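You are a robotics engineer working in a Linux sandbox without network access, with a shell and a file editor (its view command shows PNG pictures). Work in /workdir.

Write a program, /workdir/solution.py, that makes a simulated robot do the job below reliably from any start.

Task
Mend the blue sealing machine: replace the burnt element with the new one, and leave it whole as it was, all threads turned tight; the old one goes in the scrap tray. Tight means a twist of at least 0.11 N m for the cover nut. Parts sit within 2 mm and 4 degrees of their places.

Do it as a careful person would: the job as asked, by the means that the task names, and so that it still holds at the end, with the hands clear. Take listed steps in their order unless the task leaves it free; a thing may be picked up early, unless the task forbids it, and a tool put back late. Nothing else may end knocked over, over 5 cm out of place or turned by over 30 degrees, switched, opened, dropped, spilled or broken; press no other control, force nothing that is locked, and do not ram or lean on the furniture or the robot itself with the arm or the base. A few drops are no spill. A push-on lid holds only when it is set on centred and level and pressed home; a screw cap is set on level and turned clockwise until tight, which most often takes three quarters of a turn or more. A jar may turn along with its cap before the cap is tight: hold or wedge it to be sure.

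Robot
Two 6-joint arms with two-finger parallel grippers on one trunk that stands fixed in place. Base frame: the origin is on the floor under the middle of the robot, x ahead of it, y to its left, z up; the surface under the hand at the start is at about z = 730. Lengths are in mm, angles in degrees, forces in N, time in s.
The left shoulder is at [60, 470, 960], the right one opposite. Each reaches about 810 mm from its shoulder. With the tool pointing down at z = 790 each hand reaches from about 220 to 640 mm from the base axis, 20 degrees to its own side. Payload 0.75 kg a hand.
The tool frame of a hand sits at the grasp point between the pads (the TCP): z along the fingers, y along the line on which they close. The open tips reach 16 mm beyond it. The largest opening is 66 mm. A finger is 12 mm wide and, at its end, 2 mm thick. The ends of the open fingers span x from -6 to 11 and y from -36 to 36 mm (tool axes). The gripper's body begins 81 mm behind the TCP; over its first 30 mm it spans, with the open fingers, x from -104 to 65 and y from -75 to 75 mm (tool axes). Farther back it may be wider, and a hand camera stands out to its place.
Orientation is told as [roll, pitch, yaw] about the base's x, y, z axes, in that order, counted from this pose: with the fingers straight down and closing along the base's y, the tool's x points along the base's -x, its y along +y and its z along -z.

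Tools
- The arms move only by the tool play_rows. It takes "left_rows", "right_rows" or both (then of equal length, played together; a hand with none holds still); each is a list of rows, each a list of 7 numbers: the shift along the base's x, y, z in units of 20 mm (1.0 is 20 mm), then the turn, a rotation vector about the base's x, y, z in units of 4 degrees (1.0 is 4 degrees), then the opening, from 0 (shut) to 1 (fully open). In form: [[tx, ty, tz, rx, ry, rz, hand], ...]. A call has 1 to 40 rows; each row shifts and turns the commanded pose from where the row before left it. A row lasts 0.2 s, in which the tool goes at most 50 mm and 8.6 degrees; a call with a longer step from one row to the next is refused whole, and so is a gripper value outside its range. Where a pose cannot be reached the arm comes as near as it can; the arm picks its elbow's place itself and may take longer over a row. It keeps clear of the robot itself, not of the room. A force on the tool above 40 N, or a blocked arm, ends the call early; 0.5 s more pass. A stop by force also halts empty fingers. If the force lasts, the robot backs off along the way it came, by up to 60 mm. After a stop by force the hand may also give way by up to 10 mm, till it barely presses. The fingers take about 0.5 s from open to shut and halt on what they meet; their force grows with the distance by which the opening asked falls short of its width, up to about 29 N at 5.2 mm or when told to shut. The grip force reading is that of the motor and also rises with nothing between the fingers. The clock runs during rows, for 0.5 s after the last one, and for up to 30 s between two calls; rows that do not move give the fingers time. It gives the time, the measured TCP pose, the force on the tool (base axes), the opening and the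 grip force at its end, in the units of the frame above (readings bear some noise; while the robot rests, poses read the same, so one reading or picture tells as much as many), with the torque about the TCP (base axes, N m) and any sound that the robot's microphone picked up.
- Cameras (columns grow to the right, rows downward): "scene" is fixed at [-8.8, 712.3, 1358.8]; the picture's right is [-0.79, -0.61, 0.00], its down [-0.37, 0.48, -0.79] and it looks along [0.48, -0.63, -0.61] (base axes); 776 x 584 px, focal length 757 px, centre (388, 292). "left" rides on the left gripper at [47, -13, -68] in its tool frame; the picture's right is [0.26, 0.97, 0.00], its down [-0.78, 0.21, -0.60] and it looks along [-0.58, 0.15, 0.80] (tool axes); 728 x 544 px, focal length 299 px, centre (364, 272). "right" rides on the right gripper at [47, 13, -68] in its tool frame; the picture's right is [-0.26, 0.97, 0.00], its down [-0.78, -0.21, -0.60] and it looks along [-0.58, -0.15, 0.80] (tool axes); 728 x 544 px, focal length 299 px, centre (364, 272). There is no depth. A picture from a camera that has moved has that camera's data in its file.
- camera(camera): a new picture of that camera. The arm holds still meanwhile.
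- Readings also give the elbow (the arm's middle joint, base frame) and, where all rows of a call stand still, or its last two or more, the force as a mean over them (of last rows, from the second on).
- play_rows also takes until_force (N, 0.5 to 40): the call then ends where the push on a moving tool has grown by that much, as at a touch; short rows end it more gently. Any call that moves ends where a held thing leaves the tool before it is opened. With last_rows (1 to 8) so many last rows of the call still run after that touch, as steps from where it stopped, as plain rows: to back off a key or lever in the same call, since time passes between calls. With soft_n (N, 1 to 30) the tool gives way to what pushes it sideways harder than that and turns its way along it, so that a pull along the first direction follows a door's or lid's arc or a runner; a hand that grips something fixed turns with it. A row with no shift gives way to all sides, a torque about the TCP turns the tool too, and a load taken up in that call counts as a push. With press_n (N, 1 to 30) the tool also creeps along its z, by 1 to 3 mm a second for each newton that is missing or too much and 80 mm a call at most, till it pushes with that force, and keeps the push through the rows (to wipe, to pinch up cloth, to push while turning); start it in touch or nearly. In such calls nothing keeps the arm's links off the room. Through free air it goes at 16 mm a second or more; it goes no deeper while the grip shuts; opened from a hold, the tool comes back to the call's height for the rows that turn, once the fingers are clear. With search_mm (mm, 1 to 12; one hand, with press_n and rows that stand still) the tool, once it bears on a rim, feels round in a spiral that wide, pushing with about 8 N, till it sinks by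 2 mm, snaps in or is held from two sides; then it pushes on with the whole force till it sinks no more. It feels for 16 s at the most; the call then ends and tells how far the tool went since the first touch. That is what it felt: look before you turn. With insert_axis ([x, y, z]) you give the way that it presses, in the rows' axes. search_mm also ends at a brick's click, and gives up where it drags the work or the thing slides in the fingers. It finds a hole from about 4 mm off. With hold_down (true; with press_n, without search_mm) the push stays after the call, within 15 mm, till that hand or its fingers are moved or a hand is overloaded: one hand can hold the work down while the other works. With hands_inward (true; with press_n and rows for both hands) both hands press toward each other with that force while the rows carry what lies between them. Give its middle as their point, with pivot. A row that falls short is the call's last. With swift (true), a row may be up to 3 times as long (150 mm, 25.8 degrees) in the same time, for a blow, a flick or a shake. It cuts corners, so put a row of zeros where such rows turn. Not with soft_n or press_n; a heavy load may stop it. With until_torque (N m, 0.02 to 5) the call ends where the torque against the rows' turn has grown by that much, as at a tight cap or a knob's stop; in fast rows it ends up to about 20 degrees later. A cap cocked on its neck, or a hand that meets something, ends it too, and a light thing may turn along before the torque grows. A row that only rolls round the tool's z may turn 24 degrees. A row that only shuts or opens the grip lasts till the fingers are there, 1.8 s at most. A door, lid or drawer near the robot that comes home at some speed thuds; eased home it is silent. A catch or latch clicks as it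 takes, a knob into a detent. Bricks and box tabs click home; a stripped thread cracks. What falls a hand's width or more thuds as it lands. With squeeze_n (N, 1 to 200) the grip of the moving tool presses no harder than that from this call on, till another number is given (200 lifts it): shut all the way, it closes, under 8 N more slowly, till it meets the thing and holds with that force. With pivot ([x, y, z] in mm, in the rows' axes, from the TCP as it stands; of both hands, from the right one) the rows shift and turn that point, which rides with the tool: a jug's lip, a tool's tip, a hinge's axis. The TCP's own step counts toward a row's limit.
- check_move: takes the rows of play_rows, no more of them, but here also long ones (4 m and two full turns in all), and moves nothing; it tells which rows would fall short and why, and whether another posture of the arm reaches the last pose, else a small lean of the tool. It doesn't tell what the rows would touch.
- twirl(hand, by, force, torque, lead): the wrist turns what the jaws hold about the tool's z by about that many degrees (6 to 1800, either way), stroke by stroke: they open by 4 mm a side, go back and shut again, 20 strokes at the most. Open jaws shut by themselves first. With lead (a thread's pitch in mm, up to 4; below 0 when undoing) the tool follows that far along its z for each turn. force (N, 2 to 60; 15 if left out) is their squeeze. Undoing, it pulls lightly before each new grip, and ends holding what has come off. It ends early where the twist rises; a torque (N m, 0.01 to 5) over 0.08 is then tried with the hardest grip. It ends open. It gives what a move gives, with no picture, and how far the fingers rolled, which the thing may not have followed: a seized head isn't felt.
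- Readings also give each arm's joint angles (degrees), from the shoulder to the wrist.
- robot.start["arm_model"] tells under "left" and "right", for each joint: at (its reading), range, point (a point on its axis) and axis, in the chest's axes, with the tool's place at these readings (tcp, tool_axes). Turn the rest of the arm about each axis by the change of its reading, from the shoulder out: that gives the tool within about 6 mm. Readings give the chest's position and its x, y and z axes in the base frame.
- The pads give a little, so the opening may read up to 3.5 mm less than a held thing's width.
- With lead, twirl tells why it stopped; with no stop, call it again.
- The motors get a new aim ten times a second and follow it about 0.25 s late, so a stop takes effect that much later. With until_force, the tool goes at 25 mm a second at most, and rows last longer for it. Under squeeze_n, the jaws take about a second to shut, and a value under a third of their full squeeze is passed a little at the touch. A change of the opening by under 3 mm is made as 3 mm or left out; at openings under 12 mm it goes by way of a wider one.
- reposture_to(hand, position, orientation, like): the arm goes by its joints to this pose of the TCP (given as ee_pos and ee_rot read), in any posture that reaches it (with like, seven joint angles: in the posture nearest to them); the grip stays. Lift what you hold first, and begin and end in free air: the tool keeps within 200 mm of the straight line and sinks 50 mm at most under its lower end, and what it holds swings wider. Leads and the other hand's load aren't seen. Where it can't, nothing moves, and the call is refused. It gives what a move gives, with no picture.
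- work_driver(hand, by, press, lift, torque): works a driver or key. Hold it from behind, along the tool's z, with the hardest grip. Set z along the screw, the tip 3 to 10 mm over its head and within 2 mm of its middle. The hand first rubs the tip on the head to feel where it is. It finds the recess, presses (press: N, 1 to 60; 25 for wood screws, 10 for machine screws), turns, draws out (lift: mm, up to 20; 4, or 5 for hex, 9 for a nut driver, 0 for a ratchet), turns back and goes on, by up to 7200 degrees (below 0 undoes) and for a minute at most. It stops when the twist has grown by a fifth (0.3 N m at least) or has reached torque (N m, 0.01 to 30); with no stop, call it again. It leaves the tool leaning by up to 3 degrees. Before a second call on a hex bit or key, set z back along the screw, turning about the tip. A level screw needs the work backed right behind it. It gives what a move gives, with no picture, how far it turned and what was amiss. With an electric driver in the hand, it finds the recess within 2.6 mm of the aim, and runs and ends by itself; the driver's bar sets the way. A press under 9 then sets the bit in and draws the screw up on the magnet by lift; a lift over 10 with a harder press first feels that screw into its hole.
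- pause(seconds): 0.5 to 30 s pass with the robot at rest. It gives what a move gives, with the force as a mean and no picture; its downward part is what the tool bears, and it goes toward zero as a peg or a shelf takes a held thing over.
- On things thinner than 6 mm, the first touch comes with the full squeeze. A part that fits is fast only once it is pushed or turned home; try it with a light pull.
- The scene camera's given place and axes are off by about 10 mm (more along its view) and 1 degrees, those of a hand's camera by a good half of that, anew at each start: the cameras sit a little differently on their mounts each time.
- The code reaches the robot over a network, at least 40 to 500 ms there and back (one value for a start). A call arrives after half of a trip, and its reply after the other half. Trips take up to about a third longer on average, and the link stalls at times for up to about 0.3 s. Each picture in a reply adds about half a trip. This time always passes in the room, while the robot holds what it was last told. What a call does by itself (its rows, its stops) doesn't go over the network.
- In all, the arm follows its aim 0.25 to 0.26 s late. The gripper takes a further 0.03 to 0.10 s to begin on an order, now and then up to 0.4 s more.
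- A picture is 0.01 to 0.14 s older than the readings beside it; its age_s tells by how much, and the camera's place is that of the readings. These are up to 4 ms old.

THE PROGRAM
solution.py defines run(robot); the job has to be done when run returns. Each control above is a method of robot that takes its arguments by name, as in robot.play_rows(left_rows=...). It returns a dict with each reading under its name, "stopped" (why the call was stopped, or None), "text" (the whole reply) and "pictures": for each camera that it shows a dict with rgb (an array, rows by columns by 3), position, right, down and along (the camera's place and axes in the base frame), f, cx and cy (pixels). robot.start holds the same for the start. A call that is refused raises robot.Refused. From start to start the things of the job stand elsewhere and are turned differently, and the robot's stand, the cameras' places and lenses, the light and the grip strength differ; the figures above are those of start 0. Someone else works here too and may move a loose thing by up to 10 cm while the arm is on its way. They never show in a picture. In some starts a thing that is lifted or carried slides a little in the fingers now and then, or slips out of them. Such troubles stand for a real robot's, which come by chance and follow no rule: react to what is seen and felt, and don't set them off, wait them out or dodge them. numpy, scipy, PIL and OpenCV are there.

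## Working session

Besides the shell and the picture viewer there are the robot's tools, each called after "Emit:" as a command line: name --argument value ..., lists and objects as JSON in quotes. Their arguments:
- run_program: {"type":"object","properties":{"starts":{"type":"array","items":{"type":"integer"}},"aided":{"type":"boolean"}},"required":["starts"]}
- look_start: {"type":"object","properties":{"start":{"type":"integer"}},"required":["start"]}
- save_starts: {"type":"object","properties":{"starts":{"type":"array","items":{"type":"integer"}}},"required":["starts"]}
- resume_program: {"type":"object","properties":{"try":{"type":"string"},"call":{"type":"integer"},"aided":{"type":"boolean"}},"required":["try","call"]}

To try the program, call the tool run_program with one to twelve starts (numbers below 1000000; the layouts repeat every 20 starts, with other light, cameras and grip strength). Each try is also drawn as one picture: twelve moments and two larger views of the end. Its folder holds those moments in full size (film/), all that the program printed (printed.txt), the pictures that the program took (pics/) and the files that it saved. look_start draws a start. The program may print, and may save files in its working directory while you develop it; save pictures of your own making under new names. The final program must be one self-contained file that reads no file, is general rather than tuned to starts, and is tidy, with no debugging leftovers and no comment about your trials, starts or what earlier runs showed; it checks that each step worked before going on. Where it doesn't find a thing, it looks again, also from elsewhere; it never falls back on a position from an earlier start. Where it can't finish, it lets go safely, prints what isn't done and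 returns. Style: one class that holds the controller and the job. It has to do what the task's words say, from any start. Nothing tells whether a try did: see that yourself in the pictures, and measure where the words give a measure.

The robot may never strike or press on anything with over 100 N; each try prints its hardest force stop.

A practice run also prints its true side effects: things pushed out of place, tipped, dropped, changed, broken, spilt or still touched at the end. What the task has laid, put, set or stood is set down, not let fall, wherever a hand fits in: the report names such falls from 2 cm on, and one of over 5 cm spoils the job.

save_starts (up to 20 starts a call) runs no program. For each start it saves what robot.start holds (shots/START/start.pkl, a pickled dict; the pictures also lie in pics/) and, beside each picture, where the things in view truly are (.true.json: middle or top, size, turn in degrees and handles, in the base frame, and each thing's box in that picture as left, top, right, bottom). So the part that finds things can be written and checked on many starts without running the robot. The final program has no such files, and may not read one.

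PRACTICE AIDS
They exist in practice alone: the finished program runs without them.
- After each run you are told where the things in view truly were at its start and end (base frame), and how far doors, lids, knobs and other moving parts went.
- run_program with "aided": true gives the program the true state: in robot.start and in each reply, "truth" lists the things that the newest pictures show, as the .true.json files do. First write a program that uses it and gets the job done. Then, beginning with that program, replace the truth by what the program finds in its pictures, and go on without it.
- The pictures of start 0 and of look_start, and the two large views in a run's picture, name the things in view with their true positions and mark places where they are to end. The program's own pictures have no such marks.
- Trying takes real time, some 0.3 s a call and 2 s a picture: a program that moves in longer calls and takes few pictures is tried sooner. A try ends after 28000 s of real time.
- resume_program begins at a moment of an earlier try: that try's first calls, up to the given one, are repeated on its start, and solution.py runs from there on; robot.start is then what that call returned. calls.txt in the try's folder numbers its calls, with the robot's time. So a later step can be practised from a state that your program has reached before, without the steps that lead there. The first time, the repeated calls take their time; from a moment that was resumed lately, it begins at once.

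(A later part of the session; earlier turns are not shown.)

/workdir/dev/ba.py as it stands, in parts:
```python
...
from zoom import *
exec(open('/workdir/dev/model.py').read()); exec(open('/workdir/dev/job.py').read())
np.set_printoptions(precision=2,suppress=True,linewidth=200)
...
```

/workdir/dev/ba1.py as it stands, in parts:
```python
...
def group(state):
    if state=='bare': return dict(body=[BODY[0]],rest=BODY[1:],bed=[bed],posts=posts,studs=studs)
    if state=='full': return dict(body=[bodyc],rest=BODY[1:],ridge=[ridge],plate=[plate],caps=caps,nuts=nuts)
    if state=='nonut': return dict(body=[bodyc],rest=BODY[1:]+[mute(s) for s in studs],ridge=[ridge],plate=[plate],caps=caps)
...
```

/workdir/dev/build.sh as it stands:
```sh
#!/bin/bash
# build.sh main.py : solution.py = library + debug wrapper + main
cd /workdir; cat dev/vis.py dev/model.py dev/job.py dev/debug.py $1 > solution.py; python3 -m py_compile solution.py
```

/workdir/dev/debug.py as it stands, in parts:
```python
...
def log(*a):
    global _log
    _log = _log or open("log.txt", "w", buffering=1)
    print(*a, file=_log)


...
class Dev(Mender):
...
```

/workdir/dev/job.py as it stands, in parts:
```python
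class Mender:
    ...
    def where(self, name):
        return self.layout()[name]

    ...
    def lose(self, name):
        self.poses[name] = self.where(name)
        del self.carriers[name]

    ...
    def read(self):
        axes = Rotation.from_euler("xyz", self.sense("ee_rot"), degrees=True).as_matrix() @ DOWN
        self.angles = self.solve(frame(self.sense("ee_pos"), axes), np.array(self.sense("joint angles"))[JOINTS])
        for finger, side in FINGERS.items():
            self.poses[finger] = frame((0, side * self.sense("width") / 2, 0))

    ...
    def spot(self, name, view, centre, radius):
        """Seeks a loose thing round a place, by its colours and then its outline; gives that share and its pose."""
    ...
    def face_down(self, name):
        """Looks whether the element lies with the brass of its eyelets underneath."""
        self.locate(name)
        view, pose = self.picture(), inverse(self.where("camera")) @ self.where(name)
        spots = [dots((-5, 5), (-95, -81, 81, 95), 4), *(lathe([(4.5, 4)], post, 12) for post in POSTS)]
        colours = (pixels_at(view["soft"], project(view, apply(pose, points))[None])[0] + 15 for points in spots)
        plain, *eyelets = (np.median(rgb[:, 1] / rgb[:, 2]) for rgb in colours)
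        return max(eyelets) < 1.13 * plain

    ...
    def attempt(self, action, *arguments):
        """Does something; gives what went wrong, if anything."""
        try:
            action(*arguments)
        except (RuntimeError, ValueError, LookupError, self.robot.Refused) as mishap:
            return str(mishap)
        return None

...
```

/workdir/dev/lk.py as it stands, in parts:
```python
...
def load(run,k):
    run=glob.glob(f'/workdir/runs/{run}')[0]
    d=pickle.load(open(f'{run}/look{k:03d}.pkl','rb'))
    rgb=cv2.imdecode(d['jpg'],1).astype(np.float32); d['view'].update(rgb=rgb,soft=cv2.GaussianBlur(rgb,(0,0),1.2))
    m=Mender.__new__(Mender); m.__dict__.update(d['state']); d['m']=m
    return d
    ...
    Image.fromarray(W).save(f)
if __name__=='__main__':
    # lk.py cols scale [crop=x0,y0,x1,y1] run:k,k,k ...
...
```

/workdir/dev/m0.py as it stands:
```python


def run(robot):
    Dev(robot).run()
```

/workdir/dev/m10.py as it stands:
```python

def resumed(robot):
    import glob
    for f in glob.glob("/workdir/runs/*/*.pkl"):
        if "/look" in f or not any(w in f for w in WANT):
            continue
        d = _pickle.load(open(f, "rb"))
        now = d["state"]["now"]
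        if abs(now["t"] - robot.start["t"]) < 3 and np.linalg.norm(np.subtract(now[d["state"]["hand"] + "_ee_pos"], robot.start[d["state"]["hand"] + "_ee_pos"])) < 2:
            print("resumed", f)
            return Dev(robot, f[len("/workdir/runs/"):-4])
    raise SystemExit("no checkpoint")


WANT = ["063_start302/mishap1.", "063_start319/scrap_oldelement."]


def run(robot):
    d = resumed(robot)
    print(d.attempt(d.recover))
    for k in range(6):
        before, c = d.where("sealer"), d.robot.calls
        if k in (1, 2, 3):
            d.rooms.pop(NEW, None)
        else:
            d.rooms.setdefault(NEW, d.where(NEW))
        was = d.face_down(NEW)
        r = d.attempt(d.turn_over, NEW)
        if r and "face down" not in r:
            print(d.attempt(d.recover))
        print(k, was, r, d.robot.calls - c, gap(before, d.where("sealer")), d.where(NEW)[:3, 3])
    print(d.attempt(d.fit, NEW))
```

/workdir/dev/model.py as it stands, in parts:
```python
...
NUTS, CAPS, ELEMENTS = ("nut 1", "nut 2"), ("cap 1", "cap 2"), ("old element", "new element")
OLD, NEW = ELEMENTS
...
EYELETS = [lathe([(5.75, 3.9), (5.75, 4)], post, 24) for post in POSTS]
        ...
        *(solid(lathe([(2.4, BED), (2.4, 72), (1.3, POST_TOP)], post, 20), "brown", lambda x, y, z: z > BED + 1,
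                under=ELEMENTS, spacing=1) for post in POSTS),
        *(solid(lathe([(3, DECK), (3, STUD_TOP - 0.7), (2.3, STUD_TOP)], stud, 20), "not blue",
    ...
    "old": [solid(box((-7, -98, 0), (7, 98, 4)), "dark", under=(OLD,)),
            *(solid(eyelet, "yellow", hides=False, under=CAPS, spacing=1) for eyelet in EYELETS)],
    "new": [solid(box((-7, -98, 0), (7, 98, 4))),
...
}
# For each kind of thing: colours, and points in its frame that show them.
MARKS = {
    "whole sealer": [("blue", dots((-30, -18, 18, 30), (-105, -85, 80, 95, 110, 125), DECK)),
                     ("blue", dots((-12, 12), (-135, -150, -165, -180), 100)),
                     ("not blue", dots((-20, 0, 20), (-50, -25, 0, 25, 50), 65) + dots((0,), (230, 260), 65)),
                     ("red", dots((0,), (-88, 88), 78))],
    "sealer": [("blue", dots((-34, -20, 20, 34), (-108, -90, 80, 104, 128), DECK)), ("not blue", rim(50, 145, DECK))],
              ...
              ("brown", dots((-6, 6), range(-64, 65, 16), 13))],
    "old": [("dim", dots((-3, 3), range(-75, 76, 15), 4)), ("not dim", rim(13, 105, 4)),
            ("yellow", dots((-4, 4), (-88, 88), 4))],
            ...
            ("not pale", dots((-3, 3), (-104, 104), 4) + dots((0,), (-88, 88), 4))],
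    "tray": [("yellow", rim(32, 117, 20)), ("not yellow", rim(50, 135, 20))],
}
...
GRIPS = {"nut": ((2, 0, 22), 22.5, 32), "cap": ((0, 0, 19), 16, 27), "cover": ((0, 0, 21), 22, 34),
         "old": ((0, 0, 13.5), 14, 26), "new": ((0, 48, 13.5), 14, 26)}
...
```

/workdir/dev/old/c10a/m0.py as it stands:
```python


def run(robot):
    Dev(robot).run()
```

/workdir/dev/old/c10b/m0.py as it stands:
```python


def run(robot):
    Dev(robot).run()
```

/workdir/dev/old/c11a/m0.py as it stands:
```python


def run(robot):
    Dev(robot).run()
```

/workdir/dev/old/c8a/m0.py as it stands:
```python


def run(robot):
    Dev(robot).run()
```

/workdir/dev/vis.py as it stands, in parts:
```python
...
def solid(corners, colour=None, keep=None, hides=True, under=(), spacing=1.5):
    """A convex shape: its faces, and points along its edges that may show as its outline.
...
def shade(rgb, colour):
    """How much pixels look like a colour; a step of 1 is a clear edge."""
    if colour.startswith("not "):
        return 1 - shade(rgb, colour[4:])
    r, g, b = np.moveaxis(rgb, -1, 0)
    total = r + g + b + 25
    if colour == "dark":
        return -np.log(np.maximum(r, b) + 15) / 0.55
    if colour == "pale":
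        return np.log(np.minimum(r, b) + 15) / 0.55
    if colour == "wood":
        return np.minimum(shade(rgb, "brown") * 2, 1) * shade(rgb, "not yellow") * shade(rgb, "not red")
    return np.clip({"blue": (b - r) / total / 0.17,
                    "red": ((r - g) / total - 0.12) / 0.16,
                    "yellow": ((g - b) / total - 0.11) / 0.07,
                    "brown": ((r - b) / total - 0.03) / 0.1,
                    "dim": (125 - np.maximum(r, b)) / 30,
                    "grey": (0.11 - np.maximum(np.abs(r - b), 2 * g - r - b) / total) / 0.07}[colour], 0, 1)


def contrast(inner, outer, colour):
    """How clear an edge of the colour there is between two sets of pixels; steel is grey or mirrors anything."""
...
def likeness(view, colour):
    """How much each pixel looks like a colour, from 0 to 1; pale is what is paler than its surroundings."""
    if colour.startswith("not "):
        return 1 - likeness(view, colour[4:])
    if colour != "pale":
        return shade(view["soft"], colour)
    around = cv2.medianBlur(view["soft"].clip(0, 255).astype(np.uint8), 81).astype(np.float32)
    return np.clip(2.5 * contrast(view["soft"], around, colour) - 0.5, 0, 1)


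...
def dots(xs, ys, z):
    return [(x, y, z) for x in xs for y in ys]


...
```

```bash
cd /workdir; sed -i 's/return max(eyelets) < 1.13 \* plain/return max(eyelets) < 1.15 * plain/' dev/job.py; python3 - <<'EOF'
s=open('dev/m10.py').read()
s=s[:s.index('WANT = [')]+'''WANT = ["063_start302/mishap1.", "063_start319/scrap_oldelement."]


def run(robot):
    d = resumed(robot)
    print(d.attempt(d.recover))
    usual = GRIPS["old"]
    GRIPS["old"] = GRIPS["new"]
    d.rooms.pop(OLD, None)
    Dev.face_down = lambda self, name: False
    print(d.attempt(d.turn_over, OLD))
    GRIPS["old"] = usual
    d.lose(OLD)
    log("== lost")
    print(d.attempt(d.recover))
    print(d.attempt(d.scrap, OLD))
'''
open('dev/m11.py','w').write(s)
EOF
bash dev/build.sh dev/m11.py
```

```text
(no output)
```

Emit:
resume_program --try "063_start302" --call 362

```text
start 302: the program ran to its end; ended at 889 s after 69 calls; force stops 0; side effects: none; picture: runs/069_start302/film.png
truly, at the start (base frame, mm): new element middle [265.0, 300.0, 756.0], turned -90.0 degrees; non-stick cover middle [380.0, 190.0, 803.0], turned -90.0 degrees; terminal cap middle [380.0, 278.0, 815.0], turned -90.0 degrees; terminal cap middle [380.0, 102.0, 815.0], turned -90.0 degrees; cover nut middle [352.0, 232.0, 807.0], turned -90.0 degrees; cover nut middle [408.0, 148.0, 807.0], turned -90.0 degrees; burnt element middle [380.0, 190.0, 805.0], turned -90.0 degrees; sealing machine arm middle [380.0, -62.0, 843.0], turned to 178.0 degrees (shut 0.0, open 178.0); scrap tray middle [260.0, 20.0, 751.0], turned -90.0 degrees; blue sealing machine middle [376.0, 190.0, 794.0], turned -90.0 degrees; sealer repair work board middle [305.0, 170.0, 742.0], turned -90.0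 degrees; sealer repair leaflet middle [630.0, 110.0, 863.0], turned -87.0 degrees
truly, at the end (base frame, mm): new element middle [291.0, 361.0, 742.0], turned -93.0 degrees; non-stick cover middle [372.0, 430.0, 746.0], turned -90.0 degrees; terminal cap middle [307.0, 323.0, 748.0], turned -89.0 degrees; terminal cap middle [316.0, 368.0, 748.0], turned 2.0 degrees; cover nut middle [309.0, 227.0, 748.0], turned 143.0 degrees; cover nut middle [306.0, 276.0, 748.0], turned 121.0 degrees; scrap tray top [256.0, 20.0, 744.0], turned -89.0 degrees; sealing machine arm middle [380.0, -62.0, 843.0], turned to 178.0 degrees (shut 0.0, open 178.0); scrap tray middle [256.0, 20.0, 751.0], turned -89.0 degrees; sealer repair work board middle [305.0, 170.0, 742.0], turned -90.0 degrees; blue sealing machine middle [375.0, 190.0, 794.0], turned -90.0 degrees; sealer repair leaflet middle [630.0, 110.0, 863.0], turned -87.0 degrees
truly, parts that move: sealing machine arm turns from 0 (shut) to 178 (open) degrees: 178 at the start, 178 to 178 on the way, 178 at the end; kitchen scale tare button slides from 0 (shut) to 2 (open) mm: -0 at the start, -0 to -0 on the way, -0 at the end
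resumed /workdir/runs/063_start302/mishap1.pkl
None
None
mishap t=883 call 429 recover the old element was not found
the old element was not found
mishap t=889 call 431 scrap old element 'old element'
'old element'
```

```bash
cd /workdir; grep -vE "^      \." runs/069_start302/log.txt | sed -n '8,34p' | cut -c1-190
```

```text
look 94 [378] board:0.90/248[-0.05  0.04 -0.11] sealer:0.00/0[0. 0. 0.] old element:0.90/248[ 0.03 -0.01 -0.04 -0.03]
look 95 [388] board:0.97/159[-0.96 -0.04  0.08] sealer:0.97/159[ 0.65 -0.57  0.06]
look 96 [390] board:0.42/46[ 0.19  0.02 -0.01] sealer:0.42/46[-0.64  0.34 -0.03] old element:0.43/134[-0.14 -3.6  -0.94 -0.47  0.02  1.66]
spot 97 [390] old element in tool of 25 0.44 [ 77.56 105.6   13.73] yaw 0.1 tilt 8.8
== lost
spot 98 [399] old element in board of 1 0.29 [45.65 56.24 -0.04] yaw 0.2 tilt 0.0
spot 99 [399] old element in board of 1 0.28 [44.61 59.36 13.99] yaw 0.2 tilt 0.0
spot 100 [399] old element in board of 1 0.30 [45.6  61.63  0.69] yaw -0.4 tilt 8.3
spot 101 [401] old element in board of 1 0.32 [46.21 43.76 -0.02] yaw 0.2 tilt 0.0
spot 102 [401] old element in board of 2 0.30 [45.41 57.38 13.99] yaw 0.2 tilt 0.0
spot 103 [401] old element in board of 2 0.33 [45.99 39.08  4.36] yaw 0.3 tilt 1.6
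spot 104 [403] old element in board of 2 0.00 False
spot 105 [403] old element in board of 2 0.00 False
spot 106 [403] old element in board of 4 0.00 False
spot 107 [406] old element in board of 2 0.63 [ -85.25 -142.25    0.95] yaw 1.3 tilt 0.0
spot 108 [406] old element in board of 2 0.65 [ -77.12 -132.67   14.07] yaw 1.3 tilt 0.0
spot 109 [406] old element in board of 4 0.61 [ -80.25 -132.05    9.17] yaw -0.8 tilt 3.3
spot 110 [409] old element in board of 2 0.37 [ -90.83 -138.02    3.05] yaw 1.0 tilt 0.0
spot 111 [409] old element in board of 2 0.00 False
spot 112 [409] old element in board of 4 0.37 [ -93.95 -133.67   17.74] yaw -1.5 tilt 12.0
spot 113 [411] old element in board of 2 0.07 [-214.79   54.68  110.63] yaw 26.8 tilt 0.0
spot 114 [411] old element in board of 2 0.07 [-217.45   57.93  124.58] yaw 27.2 tilt 0.0
spot 115 [411] old element in board of 4 0.16 [-117.41   41.06   21.12] yaw -1.7 tilt 4.5
spot 116 [413] old element in board of 2 0.53 [111.33  16.18   0.07] yaw 0.1 tilt 0.0
spot 117 [413] old element in board of 2 0.55 [103.44  28.17  14.47] yaw 0.1 tilt 0.0
spot 118 [413] old element in board of 4 0.55 [108.37  20.01   5.46] yaw -1.8 tilt 3.4
spot 119 [415] old element in board of 1 0.19 [185.69  27.73   0.12] yaw -6.3 tilt 0.0
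```

```bash
cd /workdir; python3 dev/lk.py 3 0.7 069_start302:96,98,101,107,110,116
```

```text
(no output)
```

View /tmp/a.png

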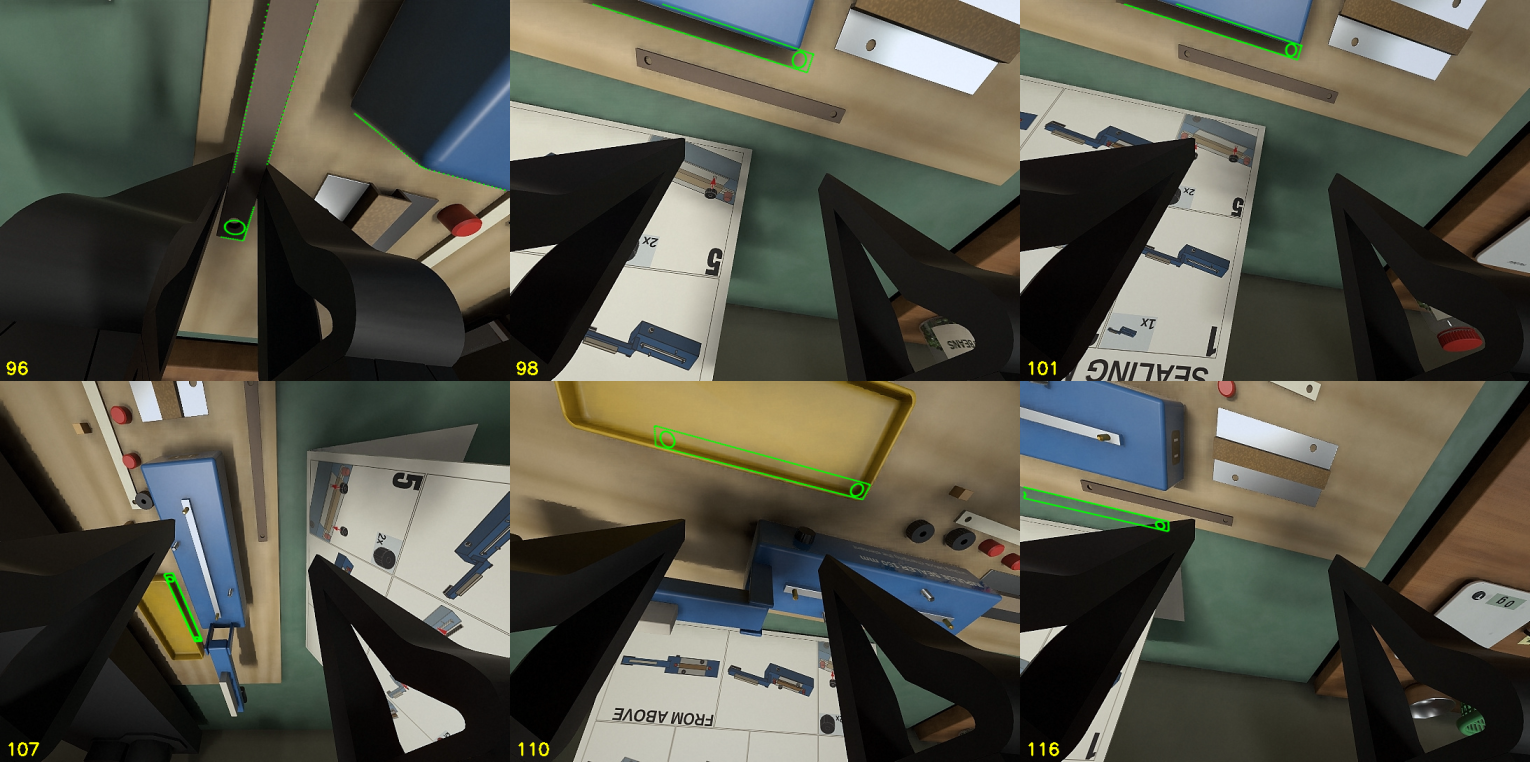

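```bash
cd /workdir; cat > /tmp/t55.py <<'EOF'
exec(open('/workdir/dev/lk.py').read().split("if __name__")[0])
import re,sys
def likeness(view, colour):
    if colour.startswith("not "):
        return 1 - likeness(view, colour[4:])
    if colour not in ("pale","dark"):
        return shade(view["soft"], colour)
    around = cv2.medianBlur(view["soft"].clip(0, 255).astype(np.uint8), 81).astype(np.float32)
    return np.clip(2.5 * contrast(view["soft"], around, colour) - 0.5, 0, 1)
V={'orig':MARKS['old'],
 'a':[("dark", dots((-4, 4), range(-75, 76, 15), 4)), ("not dark", dots((-13, 13), range(-90, 91, 20), 4)),
      ("dark", dots((-4, 4), (-78, 78), 4)), ("not dark", dots((-3, 3), (-104, 104), 4) + dots((0,), (-88, 88), 4))],
 'b':[("dark", dots((-4, 4), range(-75, 76, 15), 4)), ("not dark", dots((-13, 13), range(-90, 91, 20), 4)),
      ("dark", dots((-4, 4), (-78, 78), 4)), ("not dark", dots((-3, 3), (-104, 104), 4)), ("not yellow", dots((-4, 4), range(-75, 76, 30), 4))]}
cases=[('069_start302',k,(77.5,105,0),r) for k,r in ((98,60),(101,260),(107,260),(116,260))]
for run in ['068_start400','068_start405','068_start407','068_start408','068_start411','063_start303']:
    t=open(f'/workdir/runs/{run}/log.txt').read()
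    m=re.search(r'== checkpoint park_cap2(.*?)(== checkpoint scrap_old)',t,re.S)
    k=[int(l.split()[1]) for l in m.group(1).split('\n') if l.startswith('look') and 'old element' in l][-1]
    d=load(run,k); cases.append((run,k,tuple(d['m'].where(OLD)[:3,3]),60))
    k=[int(l.split()[1]) for l in t[t.index('checkpoint tighten_nut2'):].split('\n') if l.startswith('look') and 'tray' in l][0]
    cases.append((run,k,cases[-1][2],260))
for run,k,true,r in cases:
    out=[]
    for v in sys.argv[1:]:
        d=load(run,k); m=d['m']; MARKS['old']=V[v]
        m.carriers.pop(OLD,None)
        s,p=m.spot(OLD,d['view'],np.add(true,(20,-25,0)) if r==60 else m.where('tool')[:3,3],r)
        out.append(f"{v}: {s:.2f} "+(f"{p[:3,3]-true}" if p is not None else ''))
    print(run,k,r,*out)
EOF
time python3 /tmp/t55.py orig a b
```

```text
069_start302 98 60 orig: 0.29 [-31.85 -46.46   0.  ] a: 0.58 [2.69 0.16 0.  ] b: 0.58 [2.69 0.16 0.  ]
069_start302 101 260 orig: 0.34 [-31.27 -65.6    0.  ] a: 0.59 [2.88 0.27 0.  ] b: 0.59 [2.88 0.27 0.  ]
069_start302 107 260 orig: 0.63 [-160.08 -244.15    5.25] a: 0.62 [-162.07 -246.33    3.6 ] b: 0.39 [ -28.12 -120.23   12.51]
069_start302 116 260 orig: 0.53 [ 33.82 -91.29   0.  ] a: 0.62 [4.57 0.49 0.  ] b: 0.56 [5.79 0.94 0.  ]
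068_start400 83 60 orig: 0.96 [ 0.61 -0.28 -0.16] a: 0.96 [ 0.61 -0.28 -0.16] b: 0.96 [ 0.61 -0.28 -0.16]
068_start400 136 260 orig: 0.94 [ 0.49 -0.18 -0.16] a: 0.94 [ 0.49 -0.18 -0.16] b: 0.94 [ 0.49 -0.18 -0.16]
068_start405 83 60 orig: 0.92 [ 0.58 -1.22 -0.15] a: 0.92 [ 0.58 -1.22 -0.15] b: 0.92 [ 0.58 -1.22 -0.15]
068_start405 153 260 orig: 0.93 [ 0.39 -1.02 -0.15] a: 0.93 [ 0.39 -1.02 -0.15] b: 0.93 [ 0.39 -1.02 -0.15]
068_start407 84 60 orig: 0.90 [ 0.11 -2.03 -0.08] a: 0.90 [ 0.13 -2.02 -0.08] b: 0.90 [ 0.13 -2.02 -0.08]
068_start407 137 260 orig: 0.67 [-0.89 -0.16  5.54] a: 0.85 [-0.47 -2.18 -0.08] b: 0.85 [-0.47 -2.18 -0.08]
068_start408 84 60 orig: 0.94 [ 1.66  2.11 -0.09] a: 0.94 [ 1.66  2.11 -0.09] b: 0.94 [ 1.66  2.11 -0.09]
068_start408 139 260 orig: 0.93 [ 1.89  2.32 -0.09] a: 0.93 [ 1.89  2.32 -0.09] b: 0.93 [ 1.89  2.32 -0.09]
068_start411 84 60 orig: 0.96 [ 0.08 -0.05 -0.21] a: 0.96 [ 0.08 -0.05 -0.21] b: 0.96 [ 0.08 -0.05 -0.21]
068_start411 153 260 orig: 0.95 [-0.19  0.41 -0.21] a: 0.95 [-0.19  0.41 -0.21] b: 0.95 [-0.19  0.41 -0.21]
063_start303 82 60 orig: 0.34 [36.16 35.03 -3.58] a: 0.94 [ 0.08 -0.53 -0.12] b: 0.94 [ 0.08 -0.53 -0.12]
063_start303 134 260 orig: 0.96 [-0.05 -0.86 -0.12] a: 0.96 [-0.05 -0.86 -0.12] b: 0.96 [-0.05 -0.86 -0.12]
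real	2m19.565s
user	3m2.597s
sys	0m4.184s
```

```bash
cd /workdir; python3 - <<'EOF'
p='/workdir/dev/vis.py'; s=open(p).read()
a='''    """How much each pixel looks like a colour, from 0 to 1; pale is what is paler than its surroundings."""'''
assert a in s
s=s.replace(a,'''    """How much each pixel looks like a colour, from 0 to 1; pale and dark go by its surroundings."""''')
s=s.replace('''    if colour != "pale":
        return shade(view["soft"], colour)''','''    if colour not in ("pale", "dark"):
        return shade(view["soft"], colour)''')
a='''                    "dim": (125 - np.maximum(r, b)) / 30,
'''
assert a in s
s=s.replace(a,'')
open(p,'w').write(s)
p='/workdir/dev/model.py'; s=open(p).read()
a=s[s.index('    "old": [("dim"'):s.index('    "tray": [("yellow", rim')]
s=s.replace(a,'''    "old": [("dark", MIDDLE), ("not dark", FLANKS), ("dark", ENDS), ("not dark", BEYOND), ("not yellow", MIDDLE)],
    "new": [("pale", MIDDLE), ("not pale", FLANKS), ("pale", ENDS), ("not pale", BEYOND + dots((0,), (-88, 88), 4))],
''')
s=s.replace('''# For each kind of thing: colours, and points in its frame that show them.
''','''# Points on and round an element.
MIDDLE, FLANKS = dots((-4, 4), range(-75, 76, 15), 4), dots((-13, 13), range(-90, 91, 20), 4)
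ENDS, BEYOND = dots((-4, 4), (-78, 78), 4), dots((-3, 3), (-104, 104), 4)
# For each kind of thing: colours, and points in its frame that show them.
''')
a='''*(solid(eyelet, "yellow", hides=False, under=CAPS, spacing=1) for eyelet in EYELETS)],'''
assert a in s
s=s.replace(a,a.replace('spacing=1)','spacing=2.5)'))
open(p,'w').write(s)
EOF
grep -n '"dim"' dev/*.py; sed -i "s/^V={'orig':MARKS\['old'\],/V={'now':MARKS['old'],/" /tmp/t55.py; python3 /tmp/t55.py now; bash dev/build.sh dev/m11.py
```

```text
069_start302 98 60 now: 0.80 [2.69 0.16 0.  ]
069_start302 101 260 now: 0.81 [2.88 0.27 0.  ]
069_start302 107 260 now: 0.49 [ -28.11 -120.21   12.53]
069_start302 116 260 now: 0.75 [5.79 0.94 0.  ]
068_start400 83 60 now: 0.96 [ 0.66 -0.31 -0.16]
068_start400 136 260 now: 0.95 [ 0.53 -0.22 -0.16]
068_start405 83 60 now: 0.91 [ 0.6  -1.24 -0.15]
068_start405 153 260 now: 0.93 [ 0.41 -1.06 -0.15]
068_start407 84 60 now: 0.93 [ 0.15 -2.   -0.08]
068_start407 137 260 now: 0.91 [-0.46 -2.16 -0.08]
068_start408 84 60 now: 0.94 [ 1.69  2.13 -0.09]
068_start408 139 260 now: 0.94 [ 1.92  2.34 -0.09]
068_start411 84 60 now: 0.96 [ 0.13 -0.07 -0.21]
068_start411 153 260 now: 0.96 [-0.15  0.42 -0.21]
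063_start303 82 60 now: 0.94 [ 0.13 -0.54 -0.12]
063_start303 134 260 now: 0.96 [-0.02 -0.87 -0.12]
```

Emit:
resume_program --try "063_start302" --call 362

```text
start 302: the program ran to its end; ended at 849 s after 70 calls; force stops 0; side effects: none; picture: runs/070_start302/film.png
truly, at the start (base frame, mm): new element middle [265.0, 300.0, 756.0], turned -90.0 degrees; non-stick cover middle [380.0, 190.0, 803.0], turned -90.0 degrees; terminal cap middle [380.0, 278.0, 815.0], turned -90.0 degrees; terminal cap middle [380.0, 102.0, 815.0], turned -90.0 degrees; cover nut middle [352.0, 232.0, 807.0], turned -90.0 degrees; cover nut middle [408.0, 148.0, 807.0], turned -90.0 degrees; burnt element middle [380.0, 190.0, 805.0], turned -90.0 degrees; sealing machine arm middle [380.0, -62.0, 843.0], turned to 178.0 degrees (shut 0.0, open 178.0); scrap tray middle [260.0, 20.0, 751.0], turned -90.0 degrees; blue sealing machine middle [376.0, 190.0, 794.0], turned -90.0 degrees; sealer repair work board middle [305.0, 170.0, 742.0], turned -90.0 degrees; sealer repair leaflet middle [630.0, 110.0, 863.0], turned -87.0 degrees
truly, at the end (base frame, mm): new element middle [291.0, 361.0, 742.0], turned -93.0 degrees; non-stick cover middle [372.0, 430.0, 746.0], turned -90.0 degrees; terminal cap middle [307.0, 323.0, 748.0], turned -89.0 degrees; terminal cap middle [316.0, 368.0, 748.0], turned 2.0 degrees; cover nut middle [309.0, 227.0, 748.0], turned 143.0 degrees; cover nut middle [306.0, 276.0, 748.0], turned 121.0 degrees; burnt element middle [261.0, 14.0, 746.0], turned -90.0 degrees; scrap tray top [259.0, 20.0, 744.0], turned -90.0 degrees; scrap tray middle [259.0, 20.0, 751.0], turned -90.0 degrees; sealing machine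 arm middle [380.0, -62.0, 843.0], turned to 178.0 degrees (shut 0.0, open 178.0); sealer repair work board middle [305.0, 170.0, 742.0], turned -90.0 degrees; blue sealing machine middle [375.0, 190.0, 794.0], turned -90.0 degrees; sealer repair leaflet middle [630.0, 110.0, 863.0], turned -87.0 degrees
truly, parts that move: sealing machine arm turns from 0 (shut) to 178 (open) degrees: 178 at the start, 178 to 178 on the way, 178 at the end; kitchen scale tare button slides from 0 (shut) to 2 (open) mm: -0 at the start, -0 to -0 on the way, -0 at the end
resumed /workdir/runs/063_start302/mishap1.pkl
None
None
None
None
```

```bash
cd /workdir; bash dev/build.sh dev/m0.py; mkdir -p dev/old/c12c; cp dev/{vis,model,job,debug}.py dev/old/c12c/
```

```text
(no output)
```

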